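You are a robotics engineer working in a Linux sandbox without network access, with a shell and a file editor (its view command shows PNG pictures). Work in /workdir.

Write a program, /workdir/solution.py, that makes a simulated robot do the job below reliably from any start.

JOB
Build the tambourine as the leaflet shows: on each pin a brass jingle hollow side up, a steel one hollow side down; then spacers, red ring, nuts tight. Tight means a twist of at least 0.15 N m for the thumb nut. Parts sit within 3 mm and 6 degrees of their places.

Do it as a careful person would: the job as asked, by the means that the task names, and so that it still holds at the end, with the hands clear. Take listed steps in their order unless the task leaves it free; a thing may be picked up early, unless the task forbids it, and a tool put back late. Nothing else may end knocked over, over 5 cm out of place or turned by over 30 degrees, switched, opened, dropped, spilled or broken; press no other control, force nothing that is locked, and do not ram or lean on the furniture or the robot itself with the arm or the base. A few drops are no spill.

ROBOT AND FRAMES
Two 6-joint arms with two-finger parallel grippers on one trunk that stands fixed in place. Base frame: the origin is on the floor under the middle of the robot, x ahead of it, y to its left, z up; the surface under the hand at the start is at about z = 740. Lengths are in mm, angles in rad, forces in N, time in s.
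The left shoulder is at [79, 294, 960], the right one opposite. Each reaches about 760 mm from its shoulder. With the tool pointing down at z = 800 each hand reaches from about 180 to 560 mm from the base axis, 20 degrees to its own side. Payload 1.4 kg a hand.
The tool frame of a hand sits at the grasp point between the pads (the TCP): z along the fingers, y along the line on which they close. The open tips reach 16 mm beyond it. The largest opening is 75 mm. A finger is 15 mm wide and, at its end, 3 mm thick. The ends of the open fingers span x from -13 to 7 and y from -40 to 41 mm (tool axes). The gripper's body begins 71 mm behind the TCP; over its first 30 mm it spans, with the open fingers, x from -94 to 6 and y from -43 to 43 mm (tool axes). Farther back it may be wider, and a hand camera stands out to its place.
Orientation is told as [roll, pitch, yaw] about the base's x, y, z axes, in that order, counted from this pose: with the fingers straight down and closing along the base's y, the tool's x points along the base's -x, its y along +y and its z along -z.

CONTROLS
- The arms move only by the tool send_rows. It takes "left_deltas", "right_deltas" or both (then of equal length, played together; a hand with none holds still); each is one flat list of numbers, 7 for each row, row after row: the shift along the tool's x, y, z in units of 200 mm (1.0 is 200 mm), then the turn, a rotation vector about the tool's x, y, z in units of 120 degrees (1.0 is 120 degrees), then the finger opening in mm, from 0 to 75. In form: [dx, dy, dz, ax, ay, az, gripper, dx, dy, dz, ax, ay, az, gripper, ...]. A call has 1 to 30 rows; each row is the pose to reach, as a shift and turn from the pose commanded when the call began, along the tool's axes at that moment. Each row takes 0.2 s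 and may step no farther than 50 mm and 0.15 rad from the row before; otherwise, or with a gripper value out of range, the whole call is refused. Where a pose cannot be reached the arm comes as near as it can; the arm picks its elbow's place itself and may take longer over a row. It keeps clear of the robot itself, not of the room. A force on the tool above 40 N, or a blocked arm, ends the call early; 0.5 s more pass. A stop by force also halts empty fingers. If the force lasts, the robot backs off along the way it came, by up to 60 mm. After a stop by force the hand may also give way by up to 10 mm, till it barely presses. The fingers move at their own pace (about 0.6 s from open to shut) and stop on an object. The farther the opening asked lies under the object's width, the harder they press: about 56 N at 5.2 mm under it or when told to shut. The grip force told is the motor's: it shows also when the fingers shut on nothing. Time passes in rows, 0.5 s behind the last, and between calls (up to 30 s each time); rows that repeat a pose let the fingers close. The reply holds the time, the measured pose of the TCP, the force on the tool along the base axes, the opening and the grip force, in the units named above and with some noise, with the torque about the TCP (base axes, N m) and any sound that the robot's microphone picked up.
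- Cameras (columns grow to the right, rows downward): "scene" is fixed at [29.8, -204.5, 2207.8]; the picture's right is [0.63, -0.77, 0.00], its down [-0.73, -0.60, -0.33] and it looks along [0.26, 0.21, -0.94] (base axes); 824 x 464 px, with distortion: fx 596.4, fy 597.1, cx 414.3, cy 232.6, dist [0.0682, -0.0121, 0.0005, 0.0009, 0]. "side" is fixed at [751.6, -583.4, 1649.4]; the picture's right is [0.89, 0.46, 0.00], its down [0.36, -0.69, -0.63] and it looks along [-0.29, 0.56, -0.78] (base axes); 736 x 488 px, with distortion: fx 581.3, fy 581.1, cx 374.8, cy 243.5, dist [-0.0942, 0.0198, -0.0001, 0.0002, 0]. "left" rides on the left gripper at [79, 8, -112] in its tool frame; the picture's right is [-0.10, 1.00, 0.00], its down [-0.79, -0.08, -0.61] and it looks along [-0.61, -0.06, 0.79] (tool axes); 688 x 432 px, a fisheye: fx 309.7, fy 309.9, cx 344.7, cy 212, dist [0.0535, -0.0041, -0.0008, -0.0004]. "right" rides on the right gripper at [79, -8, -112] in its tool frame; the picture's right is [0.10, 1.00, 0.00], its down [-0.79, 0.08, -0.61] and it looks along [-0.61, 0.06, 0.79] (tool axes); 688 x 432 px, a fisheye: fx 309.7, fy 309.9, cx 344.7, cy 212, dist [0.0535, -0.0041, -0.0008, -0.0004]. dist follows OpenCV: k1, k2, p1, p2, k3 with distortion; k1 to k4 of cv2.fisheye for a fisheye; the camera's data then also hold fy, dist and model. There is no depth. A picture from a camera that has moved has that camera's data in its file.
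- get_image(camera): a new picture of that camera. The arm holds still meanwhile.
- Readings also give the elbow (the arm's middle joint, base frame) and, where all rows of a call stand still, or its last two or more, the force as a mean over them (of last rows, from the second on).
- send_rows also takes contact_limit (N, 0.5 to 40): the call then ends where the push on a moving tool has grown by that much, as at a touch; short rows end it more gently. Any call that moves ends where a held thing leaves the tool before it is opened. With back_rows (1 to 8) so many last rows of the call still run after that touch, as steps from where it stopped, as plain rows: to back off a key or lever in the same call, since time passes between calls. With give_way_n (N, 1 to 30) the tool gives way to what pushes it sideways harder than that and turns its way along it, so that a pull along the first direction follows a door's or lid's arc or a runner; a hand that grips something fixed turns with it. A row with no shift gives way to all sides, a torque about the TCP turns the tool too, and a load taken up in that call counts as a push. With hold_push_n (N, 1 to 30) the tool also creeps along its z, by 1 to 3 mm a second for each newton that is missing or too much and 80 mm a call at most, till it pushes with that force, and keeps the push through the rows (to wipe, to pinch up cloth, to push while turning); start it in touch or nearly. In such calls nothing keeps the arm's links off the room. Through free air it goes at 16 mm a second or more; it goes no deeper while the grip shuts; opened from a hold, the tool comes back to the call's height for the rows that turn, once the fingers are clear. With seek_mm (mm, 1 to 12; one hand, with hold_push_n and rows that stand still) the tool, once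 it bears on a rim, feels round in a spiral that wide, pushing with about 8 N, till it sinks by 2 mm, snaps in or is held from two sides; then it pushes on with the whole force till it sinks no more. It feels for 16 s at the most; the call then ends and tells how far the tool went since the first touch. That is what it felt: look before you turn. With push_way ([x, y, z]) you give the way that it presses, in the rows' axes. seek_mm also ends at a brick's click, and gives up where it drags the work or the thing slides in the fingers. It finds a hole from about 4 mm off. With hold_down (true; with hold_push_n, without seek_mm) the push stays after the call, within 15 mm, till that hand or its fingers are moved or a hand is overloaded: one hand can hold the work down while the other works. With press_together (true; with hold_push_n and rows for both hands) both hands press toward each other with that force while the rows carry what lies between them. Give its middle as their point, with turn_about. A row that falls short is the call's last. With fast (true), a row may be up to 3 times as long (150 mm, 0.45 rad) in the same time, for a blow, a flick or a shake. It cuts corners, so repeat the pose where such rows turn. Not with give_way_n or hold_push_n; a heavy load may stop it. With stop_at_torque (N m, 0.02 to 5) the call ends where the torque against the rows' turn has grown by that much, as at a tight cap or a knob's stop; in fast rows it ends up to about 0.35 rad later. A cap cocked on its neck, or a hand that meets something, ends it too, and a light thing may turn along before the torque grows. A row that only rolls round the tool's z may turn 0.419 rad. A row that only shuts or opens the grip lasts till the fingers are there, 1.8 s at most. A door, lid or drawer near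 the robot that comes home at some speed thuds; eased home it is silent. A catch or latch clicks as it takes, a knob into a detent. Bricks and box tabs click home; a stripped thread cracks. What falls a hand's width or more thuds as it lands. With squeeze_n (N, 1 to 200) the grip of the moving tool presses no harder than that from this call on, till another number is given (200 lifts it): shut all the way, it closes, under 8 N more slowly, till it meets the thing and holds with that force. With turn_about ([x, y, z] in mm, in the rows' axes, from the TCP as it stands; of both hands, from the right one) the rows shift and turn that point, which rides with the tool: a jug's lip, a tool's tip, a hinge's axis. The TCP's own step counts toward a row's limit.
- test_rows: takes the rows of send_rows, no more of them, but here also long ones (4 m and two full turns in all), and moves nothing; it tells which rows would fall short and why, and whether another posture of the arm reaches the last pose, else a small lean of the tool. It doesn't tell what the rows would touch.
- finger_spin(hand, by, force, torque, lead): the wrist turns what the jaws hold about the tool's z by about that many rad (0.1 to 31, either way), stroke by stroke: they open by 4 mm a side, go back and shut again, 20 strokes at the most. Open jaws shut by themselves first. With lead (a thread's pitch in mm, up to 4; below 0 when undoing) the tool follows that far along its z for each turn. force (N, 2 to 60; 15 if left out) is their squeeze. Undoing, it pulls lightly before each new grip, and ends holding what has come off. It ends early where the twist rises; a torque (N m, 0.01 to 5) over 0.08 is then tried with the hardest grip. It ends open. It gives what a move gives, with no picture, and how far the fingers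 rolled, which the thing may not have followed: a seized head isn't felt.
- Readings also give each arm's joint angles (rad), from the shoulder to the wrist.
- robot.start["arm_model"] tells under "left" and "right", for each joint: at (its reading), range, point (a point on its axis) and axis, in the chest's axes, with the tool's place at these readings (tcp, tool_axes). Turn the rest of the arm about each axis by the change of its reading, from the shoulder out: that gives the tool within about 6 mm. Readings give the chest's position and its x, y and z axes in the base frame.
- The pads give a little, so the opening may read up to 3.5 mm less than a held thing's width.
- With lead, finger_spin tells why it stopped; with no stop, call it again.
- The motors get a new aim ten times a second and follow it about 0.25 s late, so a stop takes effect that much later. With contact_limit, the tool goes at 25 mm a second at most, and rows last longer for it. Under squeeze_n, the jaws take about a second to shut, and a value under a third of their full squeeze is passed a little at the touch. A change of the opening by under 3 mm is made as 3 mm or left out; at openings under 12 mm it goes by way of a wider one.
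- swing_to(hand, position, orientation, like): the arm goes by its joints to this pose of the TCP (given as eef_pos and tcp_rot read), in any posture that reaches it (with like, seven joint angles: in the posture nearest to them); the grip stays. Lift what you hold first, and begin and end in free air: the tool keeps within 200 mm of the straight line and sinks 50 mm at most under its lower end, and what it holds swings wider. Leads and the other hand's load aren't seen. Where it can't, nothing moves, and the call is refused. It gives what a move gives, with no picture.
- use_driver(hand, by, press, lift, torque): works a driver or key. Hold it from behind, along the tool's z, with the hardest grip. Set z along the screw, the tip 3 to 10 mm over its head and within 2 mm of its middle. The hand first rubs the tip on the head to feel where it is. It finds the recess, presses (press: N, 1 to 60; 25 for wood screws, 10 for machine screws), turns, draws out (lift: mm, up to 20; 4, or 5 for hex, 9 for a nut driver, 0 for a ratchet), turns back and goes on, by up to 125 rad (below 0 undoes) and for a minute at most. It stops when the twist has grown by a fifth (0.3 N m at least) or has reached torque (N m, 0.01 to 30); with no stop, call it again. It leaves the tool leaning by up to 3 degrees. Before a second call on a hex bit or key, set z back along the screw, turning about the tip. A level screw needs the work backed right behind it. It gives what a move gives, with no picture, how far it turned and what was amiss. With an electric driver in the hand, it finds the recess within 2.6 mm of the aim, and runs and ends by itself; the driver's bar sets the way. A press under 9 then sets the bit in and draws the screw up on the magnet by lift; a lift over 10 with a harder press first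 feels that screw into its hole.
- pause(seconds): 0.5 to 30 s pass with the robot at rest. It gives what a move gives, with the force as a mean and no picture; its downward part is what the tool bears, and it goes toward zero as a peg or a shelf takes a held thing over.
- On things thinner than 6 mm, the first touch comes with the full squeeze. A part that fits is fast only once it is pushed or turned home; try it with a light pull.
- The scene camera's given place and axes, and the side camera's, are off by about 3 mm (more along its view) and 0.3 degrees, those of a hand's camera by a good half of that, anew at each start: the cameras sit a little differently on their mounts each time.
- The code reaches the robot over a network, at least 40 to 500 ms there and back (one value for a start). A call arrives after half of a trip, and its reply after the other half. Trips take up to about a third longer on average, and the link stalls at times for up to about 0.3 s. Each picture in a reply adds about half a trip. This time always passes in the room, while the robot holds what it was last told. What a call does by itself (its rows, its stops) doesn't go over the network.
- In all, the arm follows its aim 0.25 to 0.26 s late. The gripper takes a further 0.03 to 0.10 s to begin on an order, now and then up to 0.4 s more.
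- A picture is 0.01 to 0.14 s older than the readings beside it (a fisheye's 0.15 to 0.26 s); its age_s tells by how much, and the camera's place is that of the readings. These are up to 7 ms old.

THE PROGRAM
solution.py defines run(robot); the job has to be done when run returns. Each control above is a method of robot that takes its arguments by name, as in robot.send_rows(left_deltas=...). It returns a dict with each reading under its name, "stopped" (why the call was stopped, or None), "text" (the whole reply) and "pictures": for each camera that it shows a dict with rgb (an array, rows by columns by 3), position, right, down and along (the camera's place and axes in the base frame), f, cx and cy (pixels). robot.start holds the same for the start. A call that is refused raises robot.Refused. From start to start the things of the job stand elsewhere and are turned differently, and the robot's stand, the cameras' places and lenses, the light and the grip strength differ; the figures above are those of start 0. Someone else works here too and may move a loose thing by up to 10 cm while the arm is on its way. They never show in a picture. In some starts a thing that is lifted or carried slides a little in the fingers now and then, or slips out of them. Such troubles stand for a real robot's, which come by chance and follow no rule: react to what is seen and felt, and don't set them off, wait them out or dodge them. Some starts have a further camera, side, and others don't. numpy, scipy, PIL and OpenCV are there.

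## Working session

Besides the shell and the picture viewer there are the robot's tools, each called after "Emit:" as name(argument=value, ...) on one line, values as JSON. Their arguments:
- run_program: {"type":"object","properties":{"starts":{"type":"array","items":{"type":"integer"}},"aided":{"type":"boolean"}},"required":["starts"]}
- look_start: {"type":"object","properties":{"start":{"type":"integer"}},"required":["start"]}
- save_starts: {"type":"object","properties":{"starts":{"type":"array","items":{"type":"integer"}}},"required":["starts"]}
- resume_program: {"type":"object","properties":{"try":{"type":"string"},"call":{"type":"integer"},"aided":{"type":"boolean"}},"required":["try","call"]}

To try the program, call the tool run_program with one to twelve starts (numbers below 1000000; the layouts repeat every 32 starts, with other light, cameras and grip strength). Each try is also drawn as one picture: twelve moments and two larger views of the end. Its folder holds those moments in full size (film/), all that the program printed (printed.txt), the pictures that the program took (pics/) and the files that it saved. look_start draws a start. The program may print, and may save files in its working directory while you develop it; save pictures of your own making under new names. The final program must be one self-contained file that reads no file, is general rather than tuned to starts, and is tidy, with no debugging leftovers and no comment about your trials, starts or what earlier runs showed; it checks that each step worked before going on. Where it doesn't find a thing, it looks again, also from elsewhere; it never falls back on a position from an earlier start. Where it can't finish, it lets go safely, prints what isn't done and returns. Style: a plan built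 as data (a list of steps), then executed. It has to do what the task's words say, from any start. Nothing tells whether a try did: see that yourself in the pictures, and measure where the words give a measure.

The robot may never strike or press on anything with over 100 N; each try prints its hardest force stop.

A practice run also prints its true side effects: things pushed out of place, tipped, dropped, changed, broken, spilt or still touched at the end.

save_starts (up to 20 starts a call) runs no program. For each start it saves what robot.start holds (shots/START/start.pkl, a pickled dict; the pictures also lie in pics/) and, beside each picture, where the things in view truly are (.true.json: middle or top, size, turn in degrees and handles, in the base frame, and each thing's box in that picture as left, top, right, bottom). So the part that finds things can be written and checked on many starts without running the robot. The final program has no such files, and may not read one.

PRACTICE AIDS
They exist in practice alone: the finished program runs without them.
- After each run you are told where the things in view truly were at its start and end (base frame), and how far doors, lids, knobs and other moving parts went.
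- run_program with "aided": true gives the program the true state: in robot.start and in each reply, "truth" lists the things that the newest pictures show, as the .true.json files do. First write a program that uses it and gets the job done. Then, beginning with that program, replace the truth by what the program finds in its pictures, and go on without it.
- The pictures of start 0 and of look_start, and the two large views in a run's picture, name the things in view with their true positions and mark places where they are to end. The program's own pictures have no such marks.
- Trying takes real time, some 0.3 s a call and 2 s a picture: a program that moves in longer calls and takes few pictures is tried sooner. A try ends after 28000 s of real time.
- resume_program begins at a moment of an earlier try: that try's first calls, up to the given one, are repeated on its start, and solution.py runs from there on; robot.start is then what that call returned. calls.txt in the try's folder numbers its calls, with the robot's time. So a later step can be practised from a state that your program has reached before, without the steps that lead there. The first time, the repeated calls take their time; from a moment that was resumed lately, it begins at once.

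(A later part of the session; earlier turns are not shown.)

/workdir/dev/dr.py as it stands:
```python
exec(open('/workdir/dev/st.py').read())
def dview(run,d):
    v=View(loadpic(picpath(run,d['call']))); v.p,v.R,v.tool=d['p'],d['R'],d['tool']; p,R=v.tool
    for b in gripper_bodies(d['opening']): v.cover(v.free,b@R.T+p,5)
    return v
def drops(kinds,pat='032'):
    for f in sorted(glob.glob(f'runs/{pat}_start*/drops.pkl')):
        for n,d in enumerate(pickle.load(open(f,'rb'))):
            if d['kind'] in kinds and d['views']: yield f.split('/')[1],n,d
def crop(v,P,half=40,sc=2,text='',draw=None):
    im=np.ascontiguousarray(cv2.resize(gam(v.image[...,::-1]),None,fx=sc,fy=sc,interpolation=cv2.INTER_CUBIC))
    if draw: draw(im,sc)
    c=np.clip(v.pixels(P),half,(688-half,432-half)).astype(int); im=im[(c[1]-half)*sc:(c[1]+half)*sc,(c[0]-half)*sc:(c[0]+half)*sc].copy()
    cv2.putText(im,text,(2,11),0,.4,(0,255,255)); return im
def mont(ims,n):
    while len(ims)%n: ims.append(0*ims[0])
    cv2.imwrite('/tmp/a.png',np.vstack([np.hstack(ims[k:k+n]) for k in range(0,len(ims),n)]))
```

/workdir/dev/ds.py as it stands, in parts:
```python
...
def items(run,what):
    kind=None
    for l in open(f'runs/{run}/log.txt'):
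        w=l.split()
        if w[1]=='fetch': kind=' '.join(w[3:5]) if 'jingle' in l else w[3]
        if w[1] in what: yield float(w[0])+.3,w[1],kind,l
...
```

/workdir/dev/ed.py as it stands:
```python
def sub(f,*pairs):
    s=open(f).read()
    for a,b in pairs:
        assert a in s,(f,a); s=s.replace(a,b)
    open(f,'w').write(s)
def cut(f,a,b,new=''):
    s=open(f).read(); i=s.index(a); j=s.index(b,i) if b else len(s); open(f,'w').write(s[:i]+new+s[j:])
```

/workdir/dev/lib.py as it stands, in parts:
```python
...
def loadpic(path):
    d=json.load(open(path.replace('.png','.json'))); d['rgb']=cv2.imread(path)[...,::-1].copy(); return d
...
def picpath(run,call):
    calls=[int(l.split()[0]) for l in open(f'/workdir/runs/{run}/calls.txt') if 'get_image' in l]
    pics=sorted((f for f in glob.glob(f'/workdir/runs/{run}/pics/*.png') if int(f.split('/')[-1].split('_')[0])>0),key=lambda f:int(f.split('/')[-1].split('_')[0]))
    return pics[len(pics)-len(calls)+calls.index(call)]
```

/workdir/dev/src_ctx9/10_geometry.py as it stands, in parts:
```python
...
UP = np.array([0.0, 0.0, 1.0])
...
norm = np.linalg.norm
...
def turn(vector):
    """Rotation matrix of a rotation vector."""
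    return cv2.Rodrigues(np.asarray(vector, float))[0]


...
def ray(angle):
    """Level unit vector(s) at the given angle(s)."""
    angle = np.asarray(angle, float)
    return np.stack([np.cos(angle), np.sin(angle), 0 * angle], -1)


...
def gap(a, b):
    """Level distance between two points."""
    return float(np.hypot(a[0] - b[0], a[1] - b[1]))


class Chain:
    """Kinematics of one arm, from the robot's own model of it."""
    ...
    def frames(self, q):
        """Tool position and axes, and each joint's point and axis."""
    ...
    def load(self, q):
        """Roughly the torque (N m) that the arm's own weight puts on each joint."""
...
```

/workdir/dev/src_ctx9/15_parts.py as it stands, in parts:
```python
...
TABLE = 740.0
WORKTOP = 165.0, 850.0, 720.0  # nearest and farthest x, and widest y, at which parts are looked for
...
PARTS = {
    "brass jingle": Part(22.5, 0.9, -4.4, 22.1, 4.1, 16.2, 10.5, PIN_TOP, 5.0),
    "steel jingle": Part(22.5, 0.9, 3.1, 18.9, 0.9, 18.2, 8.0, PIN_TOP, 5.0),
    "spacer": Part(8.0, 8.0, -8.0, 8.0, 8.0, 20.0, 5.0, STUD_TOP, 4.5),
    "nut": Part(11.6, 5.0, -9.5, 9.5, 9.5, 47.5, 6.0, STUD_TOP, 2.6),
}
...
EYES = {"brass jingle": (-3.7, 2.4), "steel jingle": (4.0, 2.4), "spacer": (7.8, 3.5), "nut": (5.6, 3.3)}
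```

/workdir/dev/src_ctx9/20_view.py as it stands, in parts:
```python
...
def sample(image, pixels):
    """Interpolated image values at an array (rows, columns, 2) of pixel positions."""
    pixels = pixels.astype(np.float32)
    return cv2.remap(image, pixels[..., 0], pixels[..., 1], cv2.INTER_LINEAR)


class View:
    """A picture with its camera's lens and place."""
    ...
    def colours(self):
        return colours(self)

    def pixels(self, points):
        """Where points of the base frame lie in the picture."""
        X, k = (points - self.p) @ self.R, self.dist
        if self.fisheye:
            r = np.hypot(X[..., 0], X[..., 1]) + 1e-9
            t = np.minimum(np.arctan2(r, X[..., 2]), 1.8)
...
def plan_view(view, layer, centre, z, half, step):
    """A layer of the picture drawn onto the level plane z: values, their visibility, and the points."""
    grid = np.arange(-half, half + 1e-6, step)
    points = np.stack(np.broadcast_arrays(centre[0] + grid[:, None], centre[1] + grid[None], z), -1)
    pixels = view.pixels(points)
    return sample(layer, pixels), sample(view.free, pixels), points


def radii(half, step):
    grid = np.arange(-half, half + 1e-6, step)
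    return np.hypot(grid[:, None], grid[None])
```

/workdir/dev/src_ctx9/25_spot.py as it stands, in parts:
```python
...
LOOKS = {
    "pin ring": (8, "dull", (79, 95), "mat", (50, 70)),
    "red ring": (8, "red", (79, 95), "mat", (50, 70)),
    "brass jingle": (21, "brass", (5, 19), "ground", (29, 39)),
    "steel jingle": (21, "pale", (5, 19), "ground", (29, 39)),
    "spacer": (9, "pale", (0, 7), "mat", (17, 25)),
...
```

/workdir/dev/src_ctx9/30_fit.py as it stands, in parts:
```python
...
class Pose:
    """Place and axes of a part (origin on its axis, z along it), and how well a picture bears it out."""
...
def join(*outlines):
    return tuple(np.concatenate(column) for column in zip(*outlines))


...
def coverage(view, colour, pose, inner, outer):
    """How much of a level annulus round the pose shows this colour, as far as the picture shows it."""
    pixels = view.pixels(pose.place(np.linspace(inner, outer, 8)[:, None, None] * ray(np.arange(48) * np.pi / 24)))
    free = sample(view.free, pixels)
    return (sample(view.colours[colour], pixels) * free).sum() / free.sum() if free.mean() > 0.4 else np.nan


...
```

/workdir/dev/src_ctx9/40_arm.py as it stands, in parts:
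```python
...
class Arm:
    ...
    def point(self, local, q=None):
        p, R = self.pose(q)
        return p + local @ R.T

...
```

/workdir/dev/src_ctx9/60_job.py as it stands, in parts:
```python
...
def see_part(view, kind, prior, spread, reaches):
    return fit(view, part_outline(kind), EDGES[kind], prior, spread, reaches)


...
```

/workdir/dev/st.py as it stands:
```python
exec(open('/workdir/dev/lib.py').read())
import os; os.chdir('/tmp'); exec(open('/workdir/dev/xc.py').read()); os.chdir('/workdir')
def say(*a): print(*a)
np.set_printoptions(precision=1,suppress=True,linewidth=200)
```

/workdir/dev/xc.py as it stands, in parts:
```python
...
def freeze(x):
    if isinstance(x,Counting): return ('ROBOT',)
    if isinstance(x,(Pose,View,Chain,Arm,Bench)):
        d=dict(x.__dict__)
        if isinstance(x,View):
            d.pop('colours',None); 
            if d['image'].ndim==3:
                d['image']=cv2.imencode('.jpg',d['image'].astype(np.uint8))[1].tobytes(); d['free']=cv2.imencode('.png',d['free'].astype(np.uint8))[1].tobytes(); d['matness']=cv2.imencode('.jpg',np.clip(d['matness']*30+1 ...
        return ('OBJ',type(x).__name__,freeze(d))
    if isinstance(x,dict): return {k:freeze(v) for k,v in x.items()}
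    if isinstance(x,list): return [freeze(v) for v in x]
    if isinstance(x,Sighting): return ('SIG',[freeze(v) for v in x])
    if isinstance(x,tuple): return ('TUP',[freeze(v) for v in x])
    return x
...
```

```bash
cd /workdir && cat > src/35_fallen.py <<'E'


# ---------------------------------------------------------------------- telling how a fallen part lies

def tilted(axis):
    """Axes whose z lies along this axis, reached by the shortest turn from upright."""
    across = np.cross(UP, axis) + [1e-9, 0, 0]
    return turn(across / norm(across) * np.arctan2(norm(across), axis[2]))


def on_sight_line(view, point, z):
    """The point at height z that lies behind or before this one in the picture."""
    return view.p + (point - view.p) * (z - view.p[2]) / (point[2] - view.p[2])


def holeness(view, radius):
    """How much each pixel looks like the middle of a hole with this radius (pixels)."""
    colour, contrast = np.log(cv2.GaussianBlur(view.image, (0, 0), 0.3 * radius) + 20), 0.8
    for step in np.round(1.7 * radius * ray(np.arange(8) * np.pi / 4)[:, :2]).astype(int):
        change = np.roll(colour, step, (0, 1)) - colour
        contrast = np.minimum(contrast, np.maximum(change[..., 0], np.minimum(2 * np.ptp(change, axis=2), 0.2)))
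    return (np.sqrt(contrast) * view.free).astype(np.float32)


def small_holes(views, radius, place, reach, count):
    """Holes near a place that all the pictures show, the clearest first; each as a point for every picture."""
    maps = [holeness(view, radius * view.focal[0] / norm(place - view.p)) for view in views]
    grid = np.arange(-reach, reach + 1, 1.5)
    points = place + np.stack(np.meshgrid(grid, grid, np.arange(0, 44, 2.0)), -1).reshape(len(grid), -1, 3)
    score = sum(sample(cv2.GaussianBlur(cv2.dilate(layer, np.ones((5, 5))), (0, 0), 1.5), view.pixels(points))
                for view, layer in zip(views, maps))
    sight = np.mean([(place - view.p) / norm(place - view.p) for view in views], axis=0)
    patch = np.stack(np.meshgrid(*[np.arange(-2.4, 2.5, 0.3)] * 2, [0]), -1).reshape(1, -1, 3)
    for _ in range(count):
        hole = points[np.unravel_index(score.argmax(), score.shape)]
        score[norm(np.cross(points - hole, sight), axis=2) < 10] = 0
        clear = [sample(layer, view.pixels(hole + patch))[0] for view, layer in zip(views, maps)]
        yield [hole + np.average(patch[0], 0, np.clip(one - 0.85 * one.max(), 1e-9, None)) for one in clear]


def rim_support(view, centres, axes, radius):
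    """How well the picture shows edges along circles with these middles and axes."""
    first = np.cross(axes, [0, 1, 0])
    first /= norm(first, axis=1)[:, None]
    angles = np.arange(48)[:, None] * np.pi / 24
    pixels = view.pixels(centres[:, None] + radius * (
        np.cos(angles) * first[:, None] + np.sin(angles) * np.cross(axes, first)[:, None]))
    along = np.roll(pixels, 1, 1) - np.roll(pixels, -1, 1)
    along /= norm(along, axis=2)[..., None]
    right, down = (sample(slope, pixels) for slope in view.slopes)
    across = (norm(right * along[..., 1:] - down * along[..., :1], axis=2)
              - norm(right * along[..., :1] + down * along[..., 1:], axis=2))
    free = sample(view.free, pixels)
    return (np.tanh(np.maximum(across, 0) / 0.12) * free).sum(1) / np.maximum(free.sum(1), 30)


def jingle_round(views, kind, holes, step):
    """The pose of the jingle that has its hole there: of all tilts and heights, those that its rim bears out."""
    leans = np.stack(np.meshgrid(*[np.arange(-0.7, 0.71, step)] * 2), -1).reshape(-1, 2)
    leans = leans[norm(leans, axis=1) < 0.72]
    axes = np.c_[leans, np.sqrt(1 - (leans ** 2).sum(1))]
    axes, radius, best = np.vstack([axes, -axes]), PARTS[kind].radius, Pose(holes[0])
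    for z in np.arange(max(TABLE - 2, holes[0][2] - 10), holes[0][2] + 11, 40 * step):
        centres = [on_sight_line(view, hole, z) - EYES[kind][0] * axes for view, hole in zip(views, holes)]
        support = np.mean([0.7 * rim_support(view, middles, axes, radius)
                           + 0.3 * rim_support(view, middles, axes, radius - 2)
                           for view, middles in zip(views, centres)], axis=0)
        if support.max() > best.share:
            best = Pose(np.mean(centres, axis=0)[support.argmax()], tilted(axes[support.argmax()]), support.max())
    return best


def in_all(views, kind, pose, spread, reaches):
    """A part's pose fitted to each of several pictures, and averaged."""
    fits = [see_part(view, kind, pose, spread, reaches) for view in views]
    shares = np.array([one.share for one in fits]) + 1e-3
    axis = np.average([one.R[:, 2] for one in fits], 0, shares ** 2)
    return Pose(np.average([one.t for one in fits], 0, shares ** 2), tilted(axis), shares.mean())


def fallen_jingle(views, kind, place, others):
    """The pose of a jingle that lies anyhow near a place and is none of the others, or None."""
    options = []
    for holes in small_holes(views, EYES[kind][1], place, 70, 10):
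        brass = any(coverage(view, "brass", Pose(hole), 5, 14) > 0.3 for view, hole in zip(views, holes))
        if brass == (kind == "brass jingle"):
            pose = jingle_round(views, kind, holes, 0.1)
            known = any(gap(pose.t, other) < 12 for other in others)
            options.append((pose.share - gap(pose.t, place) / 400 - 0.4 * known, len(options), holes))
    if not options or max(options)[0] < 0.3:
        return None
    pose = jingle_round(views, kind, max(options)[2], 0.05)
    fitted = in_all(views, kind, pose, [0.02, 0.02, 0.02, 4, 4, 4], (4, 3, 2, 2))
    return fitted if fitted.share > 0.6 else pose
E
python3 - <<'E'
exec(open('/workdir/dev/ed.py').read())
sub('/workdir/src/20_view.py',('''        return colours(self)
''','''        return colours(self)

    @functools.cached_property
    def slopes(self):
        colour = np.log(cv2.GaussianBlur(self.image, (0, 0), 0.8) + 30)
        return [cv2.Sobel(colour, -1, *order) / 8 for order in ((1, 0), (0, 1))]
'''))
sub('/workdir/dev/xc.py',("d.pop('colours',None);","d.pop('colours',None); d.pop('slopes',None)"))
E
cat > dev/i1.py <<'E'
exec(open('/workdir/dev/dr.py').read())
import time
for run,n,d in drops(['brass jingle','steel jingle']):
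    t=d['t']
    if t is None: continue
    V=[dview(run,x) for x in d['views']]; others=[o['centre'] for o in d['scene'] if o['name']==d['kind'] and gap(o['centre'],t['centre'])>3]
    t0=time.time(); pose=fallen_jingle(V,d['kind'],d['place']+[24,-13,0],others)
    if pose is None: print(run[9:],n,'NONE'); continue
    tilt=np.degrees(np.arccos(pose.R[2,2])); e=pose.t-t['centre']; e[2]-=(1.5 if 'br' in d['kind'] else -1.5)*np.sign(90-t['tilt'])
    print(run[9:],n,d['kind'][:5],'%.2f'%pose.share,np.round(e).astype(int),'%.0f/%d'%(tilt,t['tilt']),'%.1fs'%(time.time()-t0),'from hand %d'%gap(d['at'],t['centre']),'BAD' if abs(tilt-t['tilt'])>6 or abs(e[2])>5 else '')
E
python3 dev/i1.py > /tmp/o1; grep -E "BAD|NONE" /tmp/o1; awk '{printf "%s/%s/%s ",$4,$(NF-(($NF=="BAD")?1:0)),$(NF-3)}' /tmp/o1
```

```text
10 1 steel 0.87 [1 3 8] 23/24 2.9s from hand 79 BAD
13 1 steel 0.68 [-4  0  6] 30/32 2.6s from hand 6 BAD
14 4 brass 0.65 [-3 -5 -1] 10/17 2.3s from hand 71 BAD
19 3 steel 0.86 [0 0 7] 21/23 2.5s from hand 84 BAD
7 2 steel 0.94 [5 1 5] 17/15 2.7s from hand 77 BAD
7 4 steel 0.99 [6 1 6] 19/18 2.8s from hand 40 BAD
9 1 steel 0.80 [-5 -4  5] 22/21 2.7s from hand 63 BAD
9 5 steel 0.57 [ 0 -2 -3] 171/180 2.5s from hand 43 BAD
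0.85/23/2.7s 0.87/79/from 0.79/52/2.3s 0.91/85/2.3s 0.77/52/2.0s 0.88/4/2.4s 0.68/6/from 0.91/47/2.1s 0.74/54/2.6s 0.98/45/2.0s 0.91/1/2.2s 0.99/34/2.5s 1.00/94/2.1s 0.78/127/2.0s 0.65/71/from 1.00/58/2.4s 0.76/59/2.3s 0.79/10/1.9s 0.99/41/2.1s 0.86/84/from 0.99/33/2.1s 0.99/98/2.0s 0.95/72/2.4s 0.90/26/2.4s 0.67/114/2.6s 1.00/76/2.6s 0.86/15/2.3s 1.00/126/2.4s 0.95/56/2.8s 0.94/38/2.0s 0.99/86/2.9s 0.96/49/2.7s 0.99/120/3.0s 0.81/59/2.9s 1.00/81/3.1s 0.85/55/2.1s 0.92/11/2.3s 0.94/77/from 0.93/81/2.8s 0.99/40/from 0.91/20/3.0s 0.80/63/from 0.93/48/2.8s 0.75/73/2.9s 0.92/17/2.6s 0.57/43/from 
```

```bash
cd /workdir && cat > dev/i3.py <<'E'
exec(open('/workdir/dev/dr.py').read())
def strays(view, kind, known):
    height, colour, (_, radius) = LOOKS[kind][:3]
    layer, free, points = plan_view(view, view.colours[colour], np.array([500,50.]), TABLE + 0.7*height, 680, 2.0)
    for place, size in known: free[norm(points[..., :2] - place[:2], axis=2) < size] = 0
    r = radii(2*radius+6, 2.0)
    def share(inner, outer):
        kernel = ((r >= inner) & (r <= outer)).astype(np.float32); kernel /= kernel.sum()
        return cv2.filter2D(layer*free, -1, kernel) / np.maximum(cv2.filter2D(free, -1, kernel), 0.6)
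    score = share(0, radius) - 1.5*share(radius+9, radius+19)
    score *= (points[..., 0] > WORKTOP[0]) & (points[..., 0] < 740) & (np.abs(points[..., 1]) < WORKTOP[2])
    out=[]
    while score.max()>.12 and len(out)<8:
        b=points[np.unravel_index(score.argmax(), score.shape)]; out.append((score.max(),b)); score[norm(points-b,axis=2)<40]=0
    return out
for run,n,d in drops(['brass jingle','steel jingle']):
    t=d['t']
    if t is None: continue
    calls=[int(l.split()[0]) for l in open(f'runs/{run}/calls.txt') if 'get_image' in l and int(l.split()[0])<d['views'][0]['call']]
    v=View(loadpic(picpath(run,calls[-1])))
    known=[(np.array(o['centre']),24) for o in d['scene'] if o['name']==d['kind'] and gap(o['centre'],t['centre'])>3]
    S=strays(v,d['kind'],known); k=[i for i,s in enumerate(S) if gap(s[1],t['centre'])<25]
    k=k[0] if k else None
    if not d['found'] or k!=0: print(run[9:],n,d['kind'][:5],int(d['found']),k,k is not None and '%.2f'%S[k][0],[('%.2f'%s[0],int(gap(s[1],d['at']))) for i,s in enumerate(S[:4]) if i!=k])
E
python3 dev/i3.py
```

```text
10 0 brass 0 0 0.63 [('0.44', 86), ('0.43', 52), ('0.29', 125)]
10 2 brass 0 0 0.81 [('0.44', 102), ('0.42', 177), ('0.34', 255)]
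13 0 brass 0 0 0.91 [('0.44', 88), ('0.43', 77), ('0.37', 147)]
13 1 steel 0 0 0.97 [('0.51', 396), ('0.43', 428), ('0.40', 399)]
19 1 steel 0 0 0.97 [('0.41', 572), ('0.38', 438), ('0.34', 410)]
19 2 brass 0 0 0.99 [('0.41', 185), ('0.38', 257), ('0.37', 295)]
2 0 brass 0 0 0.80 [('0.37', 285), ('0.36', 227), ('0.30', 350)]
2 1 steel 0 0 0.93 [('0.54', 202), ('0.41', 148), ('0.41', 159)]
3 0 brass 0 0 0.86 [('0.25', 304), ('0.24', 230), ('0.20', 167)]
5 2 brass 0 0 0.48 [('0.41', 142), ('0.39', 219), ('0.37', 226)]
9 0 brass 0 0 0.90 [('0.28', 292), ('0.27', 210), ('0.24', 216)]
9 1 steel 0 0 0.91 [('0.43', 283), ('0.43', 212), ('0.38', 646)]
```

```bash
cd /workdir && cat > dev/i4.py <<'E'
exec(open('/workdir/dev/dr.py').read())
ims=[]
for run,n,d in drops(['spacer','nut']):
    v=dview(run,d['views'][0]); ims.append(crop(v,d['place']+8*UP,38,2,f"{run[9:]}:{n} {int(d['found'])}"))
mont(ims,9)
E
python3 dev/i4.py
```

```text
(no output)
```

View /tmp/a.png

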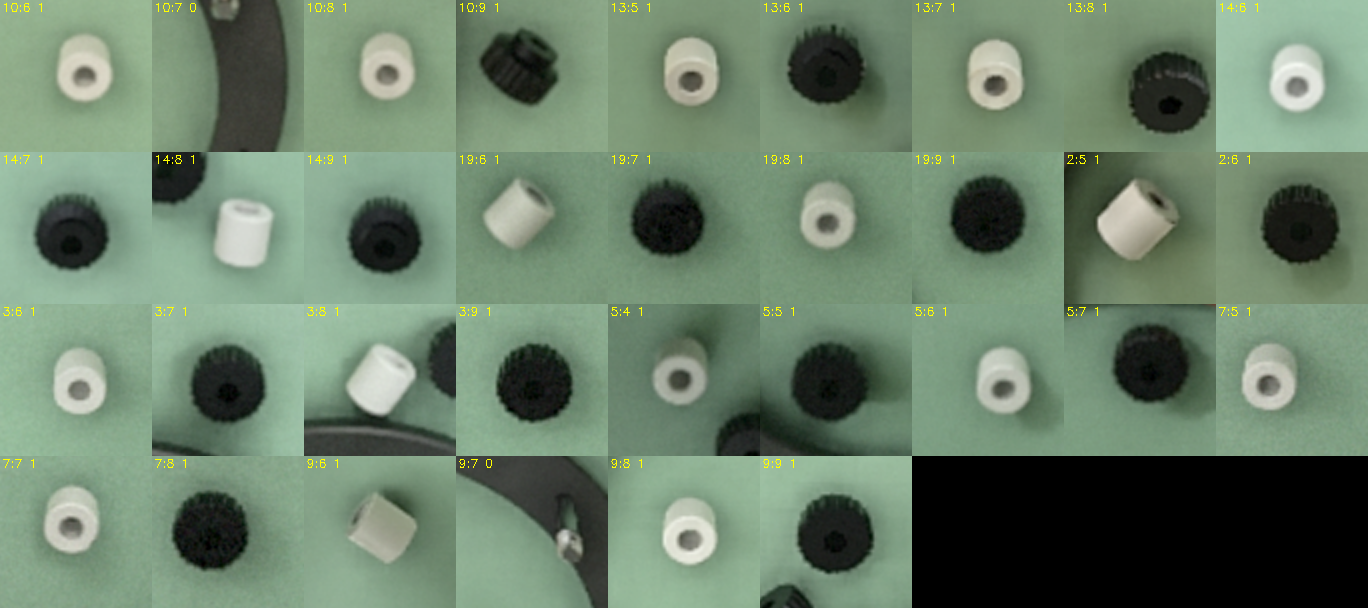

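```bash
cd /workdir && python3 - <<'E'
import glob,re,numpy as np
for f in sorted(glob.glob('runs/033_*/log.txt')):
    D={}; key=None
    for l in open(f):
        w=l.split()
        if len(w)>3 and w[1]=='fetch': key=(w[2][0],w[3][:3]); D.setdefault(key,[]); first=True
        if len(w)>3 and w[1]=='held' and first:
            D[key].append(float(re.findall(r'\[([^\]]*)\]',l)[0].split()[1])); first=False
    print(f.split('/')[1][9:],' | '.join(f"{k[0]}{k[1]} "+' '.join('%.1f'%x for x in v) for k,v in sorted(D.items()) if v))
E
for r in 15 17; do awk '/STEP screw/{p=1} p' runs/033_start$r/log.txt | grep -E "STEP|TROUBLE|contact|dip|  nut |stroke" | head -150 | grep -B7 -A2 -m1 "TROUBLE" | cut -c1-140; done
```

```text
0 lbra -0.3 | lspa -0.2 -0.2 | rbra -0.6 -0.5 -0.5 -0.6 -0.5 | rste -0.5 -0.3 -0.8 -0.4 -0.7 -0.4
1 lnut -0.2 -0.3 -0.4 | lspa -0.1 -0.2 -0.3 | rbra 0.8 0.8 0.8 0.9 0.9 0.8 | rste 0.7 0.7 0.8 0.6 1.0 0.9
10 lbra -0.5 -0.6 | rbra 0.2 0.4 0.3 0.2 | rste 0.1 -0.4 0.0 0.6 0.0
11 lspa -0.1 | rbra 0.0 0.0 0.1 0.4 0.2 0.2 | rste 0.2 0.2 0.0 0.3 -0.1 -0.1
15 lnut -0.7 -0.5 -0.7 | lspa -0.4 -0.1 -0.1 | rbra 0.4 -0.0 0.9 0.3 0.6 0.4 | rste 0.3 0.5 0.2 0.5 0.3 0.3
16 lbra 0.2 | lnut 0.0 -0.1 -0.2 | lspa -0.0 0.2 0.0 | rbra -0.1 -0.2 -0.1 -0.2 -0.2 | rste -0.4 0.1 -0.3 -0.1 0.1 -0.2
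17 lbra 0.1 | lnut -0.1 -0.1 -0.2 | lspa -0.0 -0.2 -0.0 | rbra 0.3 0.3 0.4 0.2 0.3 | rste 0.0 0.2 0.1 0.1 0.0 -0.1
2 lbra -0.2 0.1
3 lspa 0.1 0.2 0.1 | rbra 0.7 0.6 0.6 0.6 0.8 0.7 | rste 0.5 0.6 0.8 0.2 0.4 0.8
5 lnut -0.9 -0.6 -0.5 | lspa -0.6 -0.7 -0.6 | rbra 0.9 0.8 0.7 0.9 1.0 1.0 | rste 0.8 0.5 0.8 0.7 0.6 0.6
7 rbra -0.6 -0.6 -0.5 -0.5 -0.4 -0.4 | rste -0.7 -0.7 -0.8 -0.1 -0.0
9 lspa -0.4 -0.4 -0.5 | rbra -0.2 -0.2 -0.0 -0.0 -0.1 0.0 | rste -0.4 -0.3 -0.3 -0.2 -0.4 -0.2
1814    nut 0.14 13 [ 0.7  0.8 55.9] [-1.4  0.4 10.6] [363.7  36.4 738.8] yaw 7.3
1814    nut 0.0 0 [-0.   0.2 47.5] [-0.5  0.6 19. ] [363.7  36.4 738.8] yaw 7.3
1814    nut 0.04 4 [-0.1 -0.3 46.4] [-0.1  0.3 20.1] [363.7  36.4 738.8] yaw 7.3
1814    nut 0.08 7 [ 0.   0.2 53.3] [-0.5  0.6 13.3] [363.7  36.4 738.8] yaw 7.3
1814    nut 0.1 9 [ 0.4  0.9 52.9] [-1.3  0.7 13.6] [363.7  36.4 738.8] yaw 7.3
1814    nut 0.14 13 [ 0.   0.2 57.4] [-0.5  0.6  9.1] [363.7  36.4 738.8] yaw 7.3
1814    nut 0.14 13 [ 0.3  0.3 57. ] [-0.8  0.5  9.6] [363.7  36.4 738.8] yaw 7.3
1814 TROUBLE no nut shows on stud 6
1814 STEP screw a nut tight on stud 6 1 call 790
1843 TROUBLE the nut does not show between the fingers
1078    nut 0.13 12 [ 0.3  0.6 54.6] [-0.4 -0.4 12.2] [335.4  41.  739.3] yaw 8.6
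1078    nut 0.11 10 [-0.1  0.1 49.2] [ 0.2 -0.2 17.6] [335.4  41.  739.3] yaw 8.6
1078    nut 0.1 9 [-0.2  0.6 48.8] [-0.2  0.  17.9] [335.4  41.  739.3] yaw 8.6
1078    nut 0.12 11 [-0.1  0.1 49.6] [ 0.2 -0.2 17.1] [335.4  41.  739.3] yaw 8.6
1078    nut 0.16 15 [ 0.9  0.6 52.1] [-0.7 -0.9 14.7] [335.4  41.  739.3] yaw 8.6
1078    nut 0.12 11 [ 0.   0.  55.5] [ 0.2 -0.3 11.2] [335.4  41.  739.3] yaw 8.6
1078    nut 0.12 11 [ 0.5  0.  56.1] [ 0.  -0.8 10.6] [335.4  41.  739.3] yaw 8.6
1078 TROUBLE no nut shows on stud 0
1078 STEP screw a nut tight on stud 0 1 call 545
1112    dip 9 [-2.5 -8.  -3.3] [ 0.7 -0.7  2.1]
```

```bash
cd /workdir && for a in "15 1770 1812" "17 1040 1076" "5 1040 1100"; do set -- $a; echo == $1; awk -v a=$2 -v b=$3 '$1>=a && $1<=b' runs/033_start$1/log.txt | grep -E "STEP|TROUBLE|contact|dip|stroke|held|ring " | cut -c1-130 | tail -12; done; grep -h -A3 -E "contact" runs/033_start{1,5,16,15,17}/log.txt | grep -B1 stroke | grep -v "^--" | cut -c1-120 | head -30
```

```text
== 15
1788     held 0.68 23 [ 0.1 -0.7 11. ] [-2.5 -1.9]
1788     ring 0.92 234 2 [ 3.3 -3.4  0.8] [-0.6  0.  -0.1]
1793    dip 9 [-0.7  1.3 -2.6] [-1.3  1.4  4.6]
1794    dip 13 [-0.9  1.3 -2.8] [-0.7  2.6  4.5]
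1794    contact [-0.9  1.3 -2.8] 1.0 34 [ 0.5 -0.9 -0.1] depth 0.0
1803    stroke 25 6 0.0 [ 0.7 -0.9  7.6] [-2.  1.  7.] False
== 17
1054     held 1.4 33 [-1.9 -0.1 11. ] [-3.4 -1.8]
1054     ring 0.97 236 5 [ 2.1  0.  -0.2] [-0.   0.   0.3]
1060    dip 9 [-1.1  1.  -2.3] [-3.2  2.1  4.2]
1061    dip 13 [-0.7  0.9 -2.6] [-1.8  2.   4.8]
1061    contact [-0.7  0.9 -2.6] 1.0 34 [-0.  -0.2  0.1] depth 0.0
1069    stroke 28 6 0.0 [2.2 0.5 6.4] [2. 1. 6.] False
== 5
1043     held 1.34 32 [-1.1 -0.9  9.9] [-2.6 -1.1]
1043     ring 0.93 226 4 [ 2.8 -1.5 -2. ] [ 0.  -0.2  0.3]
1048    dip 9 [ 0.   1.6 -4.4] [-3.5  2.1  3. ]
1048    contact [ 0.   1.6 -4.4] 1.0 34 [ 0.3 -0.4  0.2] depth 0.0
1057    stroke 29 6 0.0 [ 3.1 -2.4  6.6] [-3. 18.  2.] False
1068     ring 0.91 197 2 [-0.2  0.2 -2. ] [-0.1 -0.2 -0.1]
1078    stroke 28 6 0.0 [1.3 0.6 5.3] [-31. -13.   3.] False
1089     ring 0.91 193 2 [-0.9 -0.6 -1.9] [-0.1 -0.1 -0.1]
1100    stroke 28 6 0.0 [1.5 0.4 5.7] [-33. -11.   5.] False
899    contact [ 0.7  1.  -4.9] 0.97 33 [ 0.  -0.1  0. ] depth 0.0
908    stroke 29 6 0.0 [ 2.3 -1.5  5.2] [-3. 11.  3.] False
1149    contact [ 0.   0.5 -3.9] 1.0 33 [ 0.  -0.2  0.1] depth 0.0
1157    stroke 26 6 0.0 [ 2.8 -0.8  6.3] [-3. 18.  2.] False
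1543    contact [ 0.4  0.6 -3.9] 1.0 32 [ 0.  -0.1  0. ] depth -1.2
1550    stroke 25 6 0.0 [0.3 0.1 6. ] [-11.   7.   7.] False
1048    contact [ 0.   1.6 -4.4] 1.0 34 [ 0.3 -0.4  0.2] depth 0.0
1057    stroke 29 6 0.0 [ 3.1 -2.4  6.6] [-3. 18.  2.] False
1325    contact [-0.4  2.4 -4.5] 1.0 35 [ 0.5 -0.2 -0.2] depth 0.0
1334    stroke 28 6 0.0 [1.1 0.2 6.8] [-10.   9.   0.] False
1638    contact [-1.5  1.6 -3. ] 0.97 34 [ 0.4 -0.5  0.5] depth 0.0
1646    stroke 24 6 0.0 [ 0.1 -2.3  6.8] [-4.  1.  5.] False
1036    contact [-0.2  0.3 -4.1] 1.0 33 [ 0.  -0.1 -0. ] depth 0.0
1047    stroke 29 6 0.0 [ 2.4 -0.7  6.4] [-12.   2.   4.] False
1324    contact [-0.6  1.4 -4.9] 1.0 35 [ 0.1 -0.1  0.1] depth 0.0
1332    stroke 28 6 0.0 [ 0.6 -0.7  6.2] [ 0. 11.  5.] False
1629    contact [-0.   0.9 -4.3] 1.0 35 [-0.1 -0.1  0.3] depth 0.0
1638    stroke 23 6 0.0 [ 0.6 -1.2  7.5] [-3.  4.  4.] False
1203    contact [-0.8  2.1 -4.6] 0.97 33 [ 1.1 -0.2 -0.1] depth 0.0
1213    stroke 29 6 0.0 [2.3 0.1 7.3] [-8.  8.  4.] False
1481    contact [ 0.1  2.9 -4.8] 1.0 35 [ 0.9 -0.9 -0.1] depth 0.0
1489    stroke 28 6 0.0 [ 1.3 -0.7  6.7] [18. 30.  2.] False
1794    contact [-0.9  1.3 -2.8] 1.0 34 [ 0.5 -0.9 -0.1] depth 0.0
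1803    stroke 25 6 0.0 [ 0.7 -0.9  7.6] [-2.  1.  7.] False
1061    contact [-0.7  0.9 -2.6] 1.0 34 [-0.  -0.2  0.1] depth 0.0
1069    stroke 28 6 0.0 [2.2 0.5 6.4] [2. 1. 6.] False
1123    contact [-0.7  0.7 -4. ] 0.97 34 [0.1 0.1 0. ] depth 0.0
1134    stroke 26 6 0.0 [ 1.8 -0.1  6.5] [-21. -27.   4.] False
1374    contact [ 0.7  0.3 -4. ] 1.0 36 [-0.1 -0.1  0. ] depth 0.0
1381    stroke 26 6 0.0 [ 1.5 -1.2  5.5] [15.  7.  5.] False
```

```bash
cd /workdir && ls -t dev/*.py | head -12; grep -l "426" dev/*.py; cat $(grep -l "426" dev/*.py | head -1); python3 - <<'E'
exec(open('/workdir/dev/st.py').read())
S=pickle.load(open('shots/0/start.pkl','rb')); c=Chain(S['arm_model']['left'],np.array(S['chest position'])); p,R,J,A=c.frames(c.rest); print((J-p)@R, A@R, c.range.T)
E
```

```text
dev/i4.py
dev/i3.py
dev/i1.py
dev/xc.py
dev/i2.py
dev/z1.py
dev/m3.py
dev/y2.py
dev/m2.py
dev/m1.py
dev/dr.py
dev/y1.py
[[ 280.5   97.8   38.4]
 [ 261.6   92.    -2.5]
 [ 197.1   72.  -257.8]
 [ -43.9   -0.1 -240.3]
 [ -81.8  -11.3 -166.2]
 [ -44.    -0.  -131. ]] [[-0.   0.   1. ]
 [-0.3  1.  -0. ]
 [-0.3  1.  -0. ]
 [-0.3  1.  -0. ]
 [-1.  -0.3 -0. ]
 [ 0.   0.  -1. ]] [[-2.6 -1.5  0.  -1.5  0.  -2.1]
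 [ 3.   2.1  3.1  1.5  3.1  2.1]]
```

```bash
cd /workdir && grep -n -E "TROUBLE|STEP" runs/033_start7/log.txt | tail -9 | cut -c1-120; n=$(grep -n "does not go onto" runs/033_start7/log.txt | head -1 | cut -d: -f1); head -$n runs/033_start7/log.txt | tail -120 | grep -E "STEP|fetch|closed|contact|TRUTH|held|  ring" | tail -38 | cut -c1-110
```

```text
336:619 TROUBLE the steel jingle does not go onto post 7
337:619 STEP put a steel jingle on pin 7 1 call 316
339:627 TROUBLE the right hand stopped: stopped in row 25 (right hand): the held thing left the tool; the commanded pose
340:627 STEP put a steel jingle on pin 7 2 call 318
342:627 TROUBLE no steel jingle is within reach
343:627 STEP put a steel jingle on pin 7 3 call 320
345:627 TROUBLE no steel jingle is within reach
346:627 STEP put a steel jingle on pin 7 4 call 322
348:627 TROUBLE no steel jingle is within reach
549     ring 0.85 79 10 [ 2.1  0.1 -1.4] [ 0.1  0.1 -0. ]
549     TRUTH steel jingle [-2.5  0.4  1.8] 60
555    contact [ 0.2 -0.6  0. ] 0.97 67 [0.1 0.6 0.1] depth 2.8
557     held 0.75 51 [ 0.2  0.2 12.2] [-2.8 -2.3]
557     ring 0.85 60 8 [ 1.1 -0.8 -0.9] [ 0.  -0.  -0.3]
557     TRUTH steel jingle [-2.6  0.9  1.2] 59
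561    contact [ 1.5 -0.2 -0.7] 0.94 64 [0.3 0.7 0.1] depth 2.8
563     held 0.79 54 [ 0.2  0.3 12.2] [-2.8 -2.1]
563     ring 0.87 61 7 [-0.8  0.6 -1. ] [-0.   0.   0.3]
563     TRUTH steel jingle [-2.9  0.2  0.9] 59
568    contact [ 1.1 -0.2 -0.2] 0.93 63 [0.4 0.7 0.1] depth 2.2
570     held 0.78 54 [ 0.1  0.2 12.2] [-2.8 -2.6]
570     ring 0.83 57 6 [-0.   0.3 -1.2] [ 0.   0.  -0.1]
570     TRUTH steel jingle [-3.   0.8  1.7] 60
580    contact [-1.  -0.3 -0.1] 0.94 64 [0.3 0.6 0.1] depth 2.1
581     held 0.76 52 [ 0.1  0.1 12.2] [-3.5 -3. ]
581     ring 0.87 60 6 [ 0.2 -0.3 -1. ] [ 0.   0.1 -0.1]
581     TRUTH steel jingle [-2.5  0.7  1.7] 59
587    contact [ 1.6 -0.5  0.4] 0.96 65 [0.3 0.6 0. ] depth 2.0
589     held 0.78 53 [ 0.1  0.1 12.2] [-2.2 -1.9]
589     ring 0.85 60 7 [ 0.   0.  -0.7] [0.  0.  0.2]
589     TRUTH steel jingle [-2.8  0.7  1.8] 60
595    contact [ 0.3  1.8 -0.3] 0.99 67 [ 0.3  0.6 -0. ] depth 2.4
597     held 0.76 52 [ 0.1  0.1 12.2] [-2.7 -0.8]
597     ring 0.85 62 7 [-1.   1.2 -0.8] [-0.   0.1 -0.1]
597     TRUTH steel jingle [-3.2  1.   0.9] 59
602    contact [ 0.8 -2.3  0.3] 0.99 67 [0.2 0.5 0. ] depth 2.1
604     held 0.76 52 [ 0.1 -0.  12.2] [-2.5 -2.6]
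604     ring 0.85 60 8 [ 0.3 -0.5 -1. ] [ 0.  -0.   0.1]
604     TRUTH steel jingle [-3.4 -0.   1.7] 60
612    contact [-3.2 -0.4 -0.2] 0.97 67 [ 0.2  0.5 -0. ] depth 2.4
614     held 0.79 54 [ 0.1 -0.  12.2] [-4.  -1.3]
614     ring 0.84 59 6 [-0.2  0.4 -1.1] [-0.   0.1 -0.1]
614     TRUTH steel jingle [-2.9 -0.1  1.5] 59
618    contact [ 4.3 -1.2  1.1] 0.96 65 [ 0.2  0.4 -0. ] depth 2.2
619     held 0.9 61 [-0.  -0.2 12.1] [-0.8 -1.6]
619     ring 0.86 60 7 [ 0.3 -0.3 -0.7] [0.  0.1 0.3]
619     TRUTH steel jingle [-3.2  0.7  1.5] 61
```

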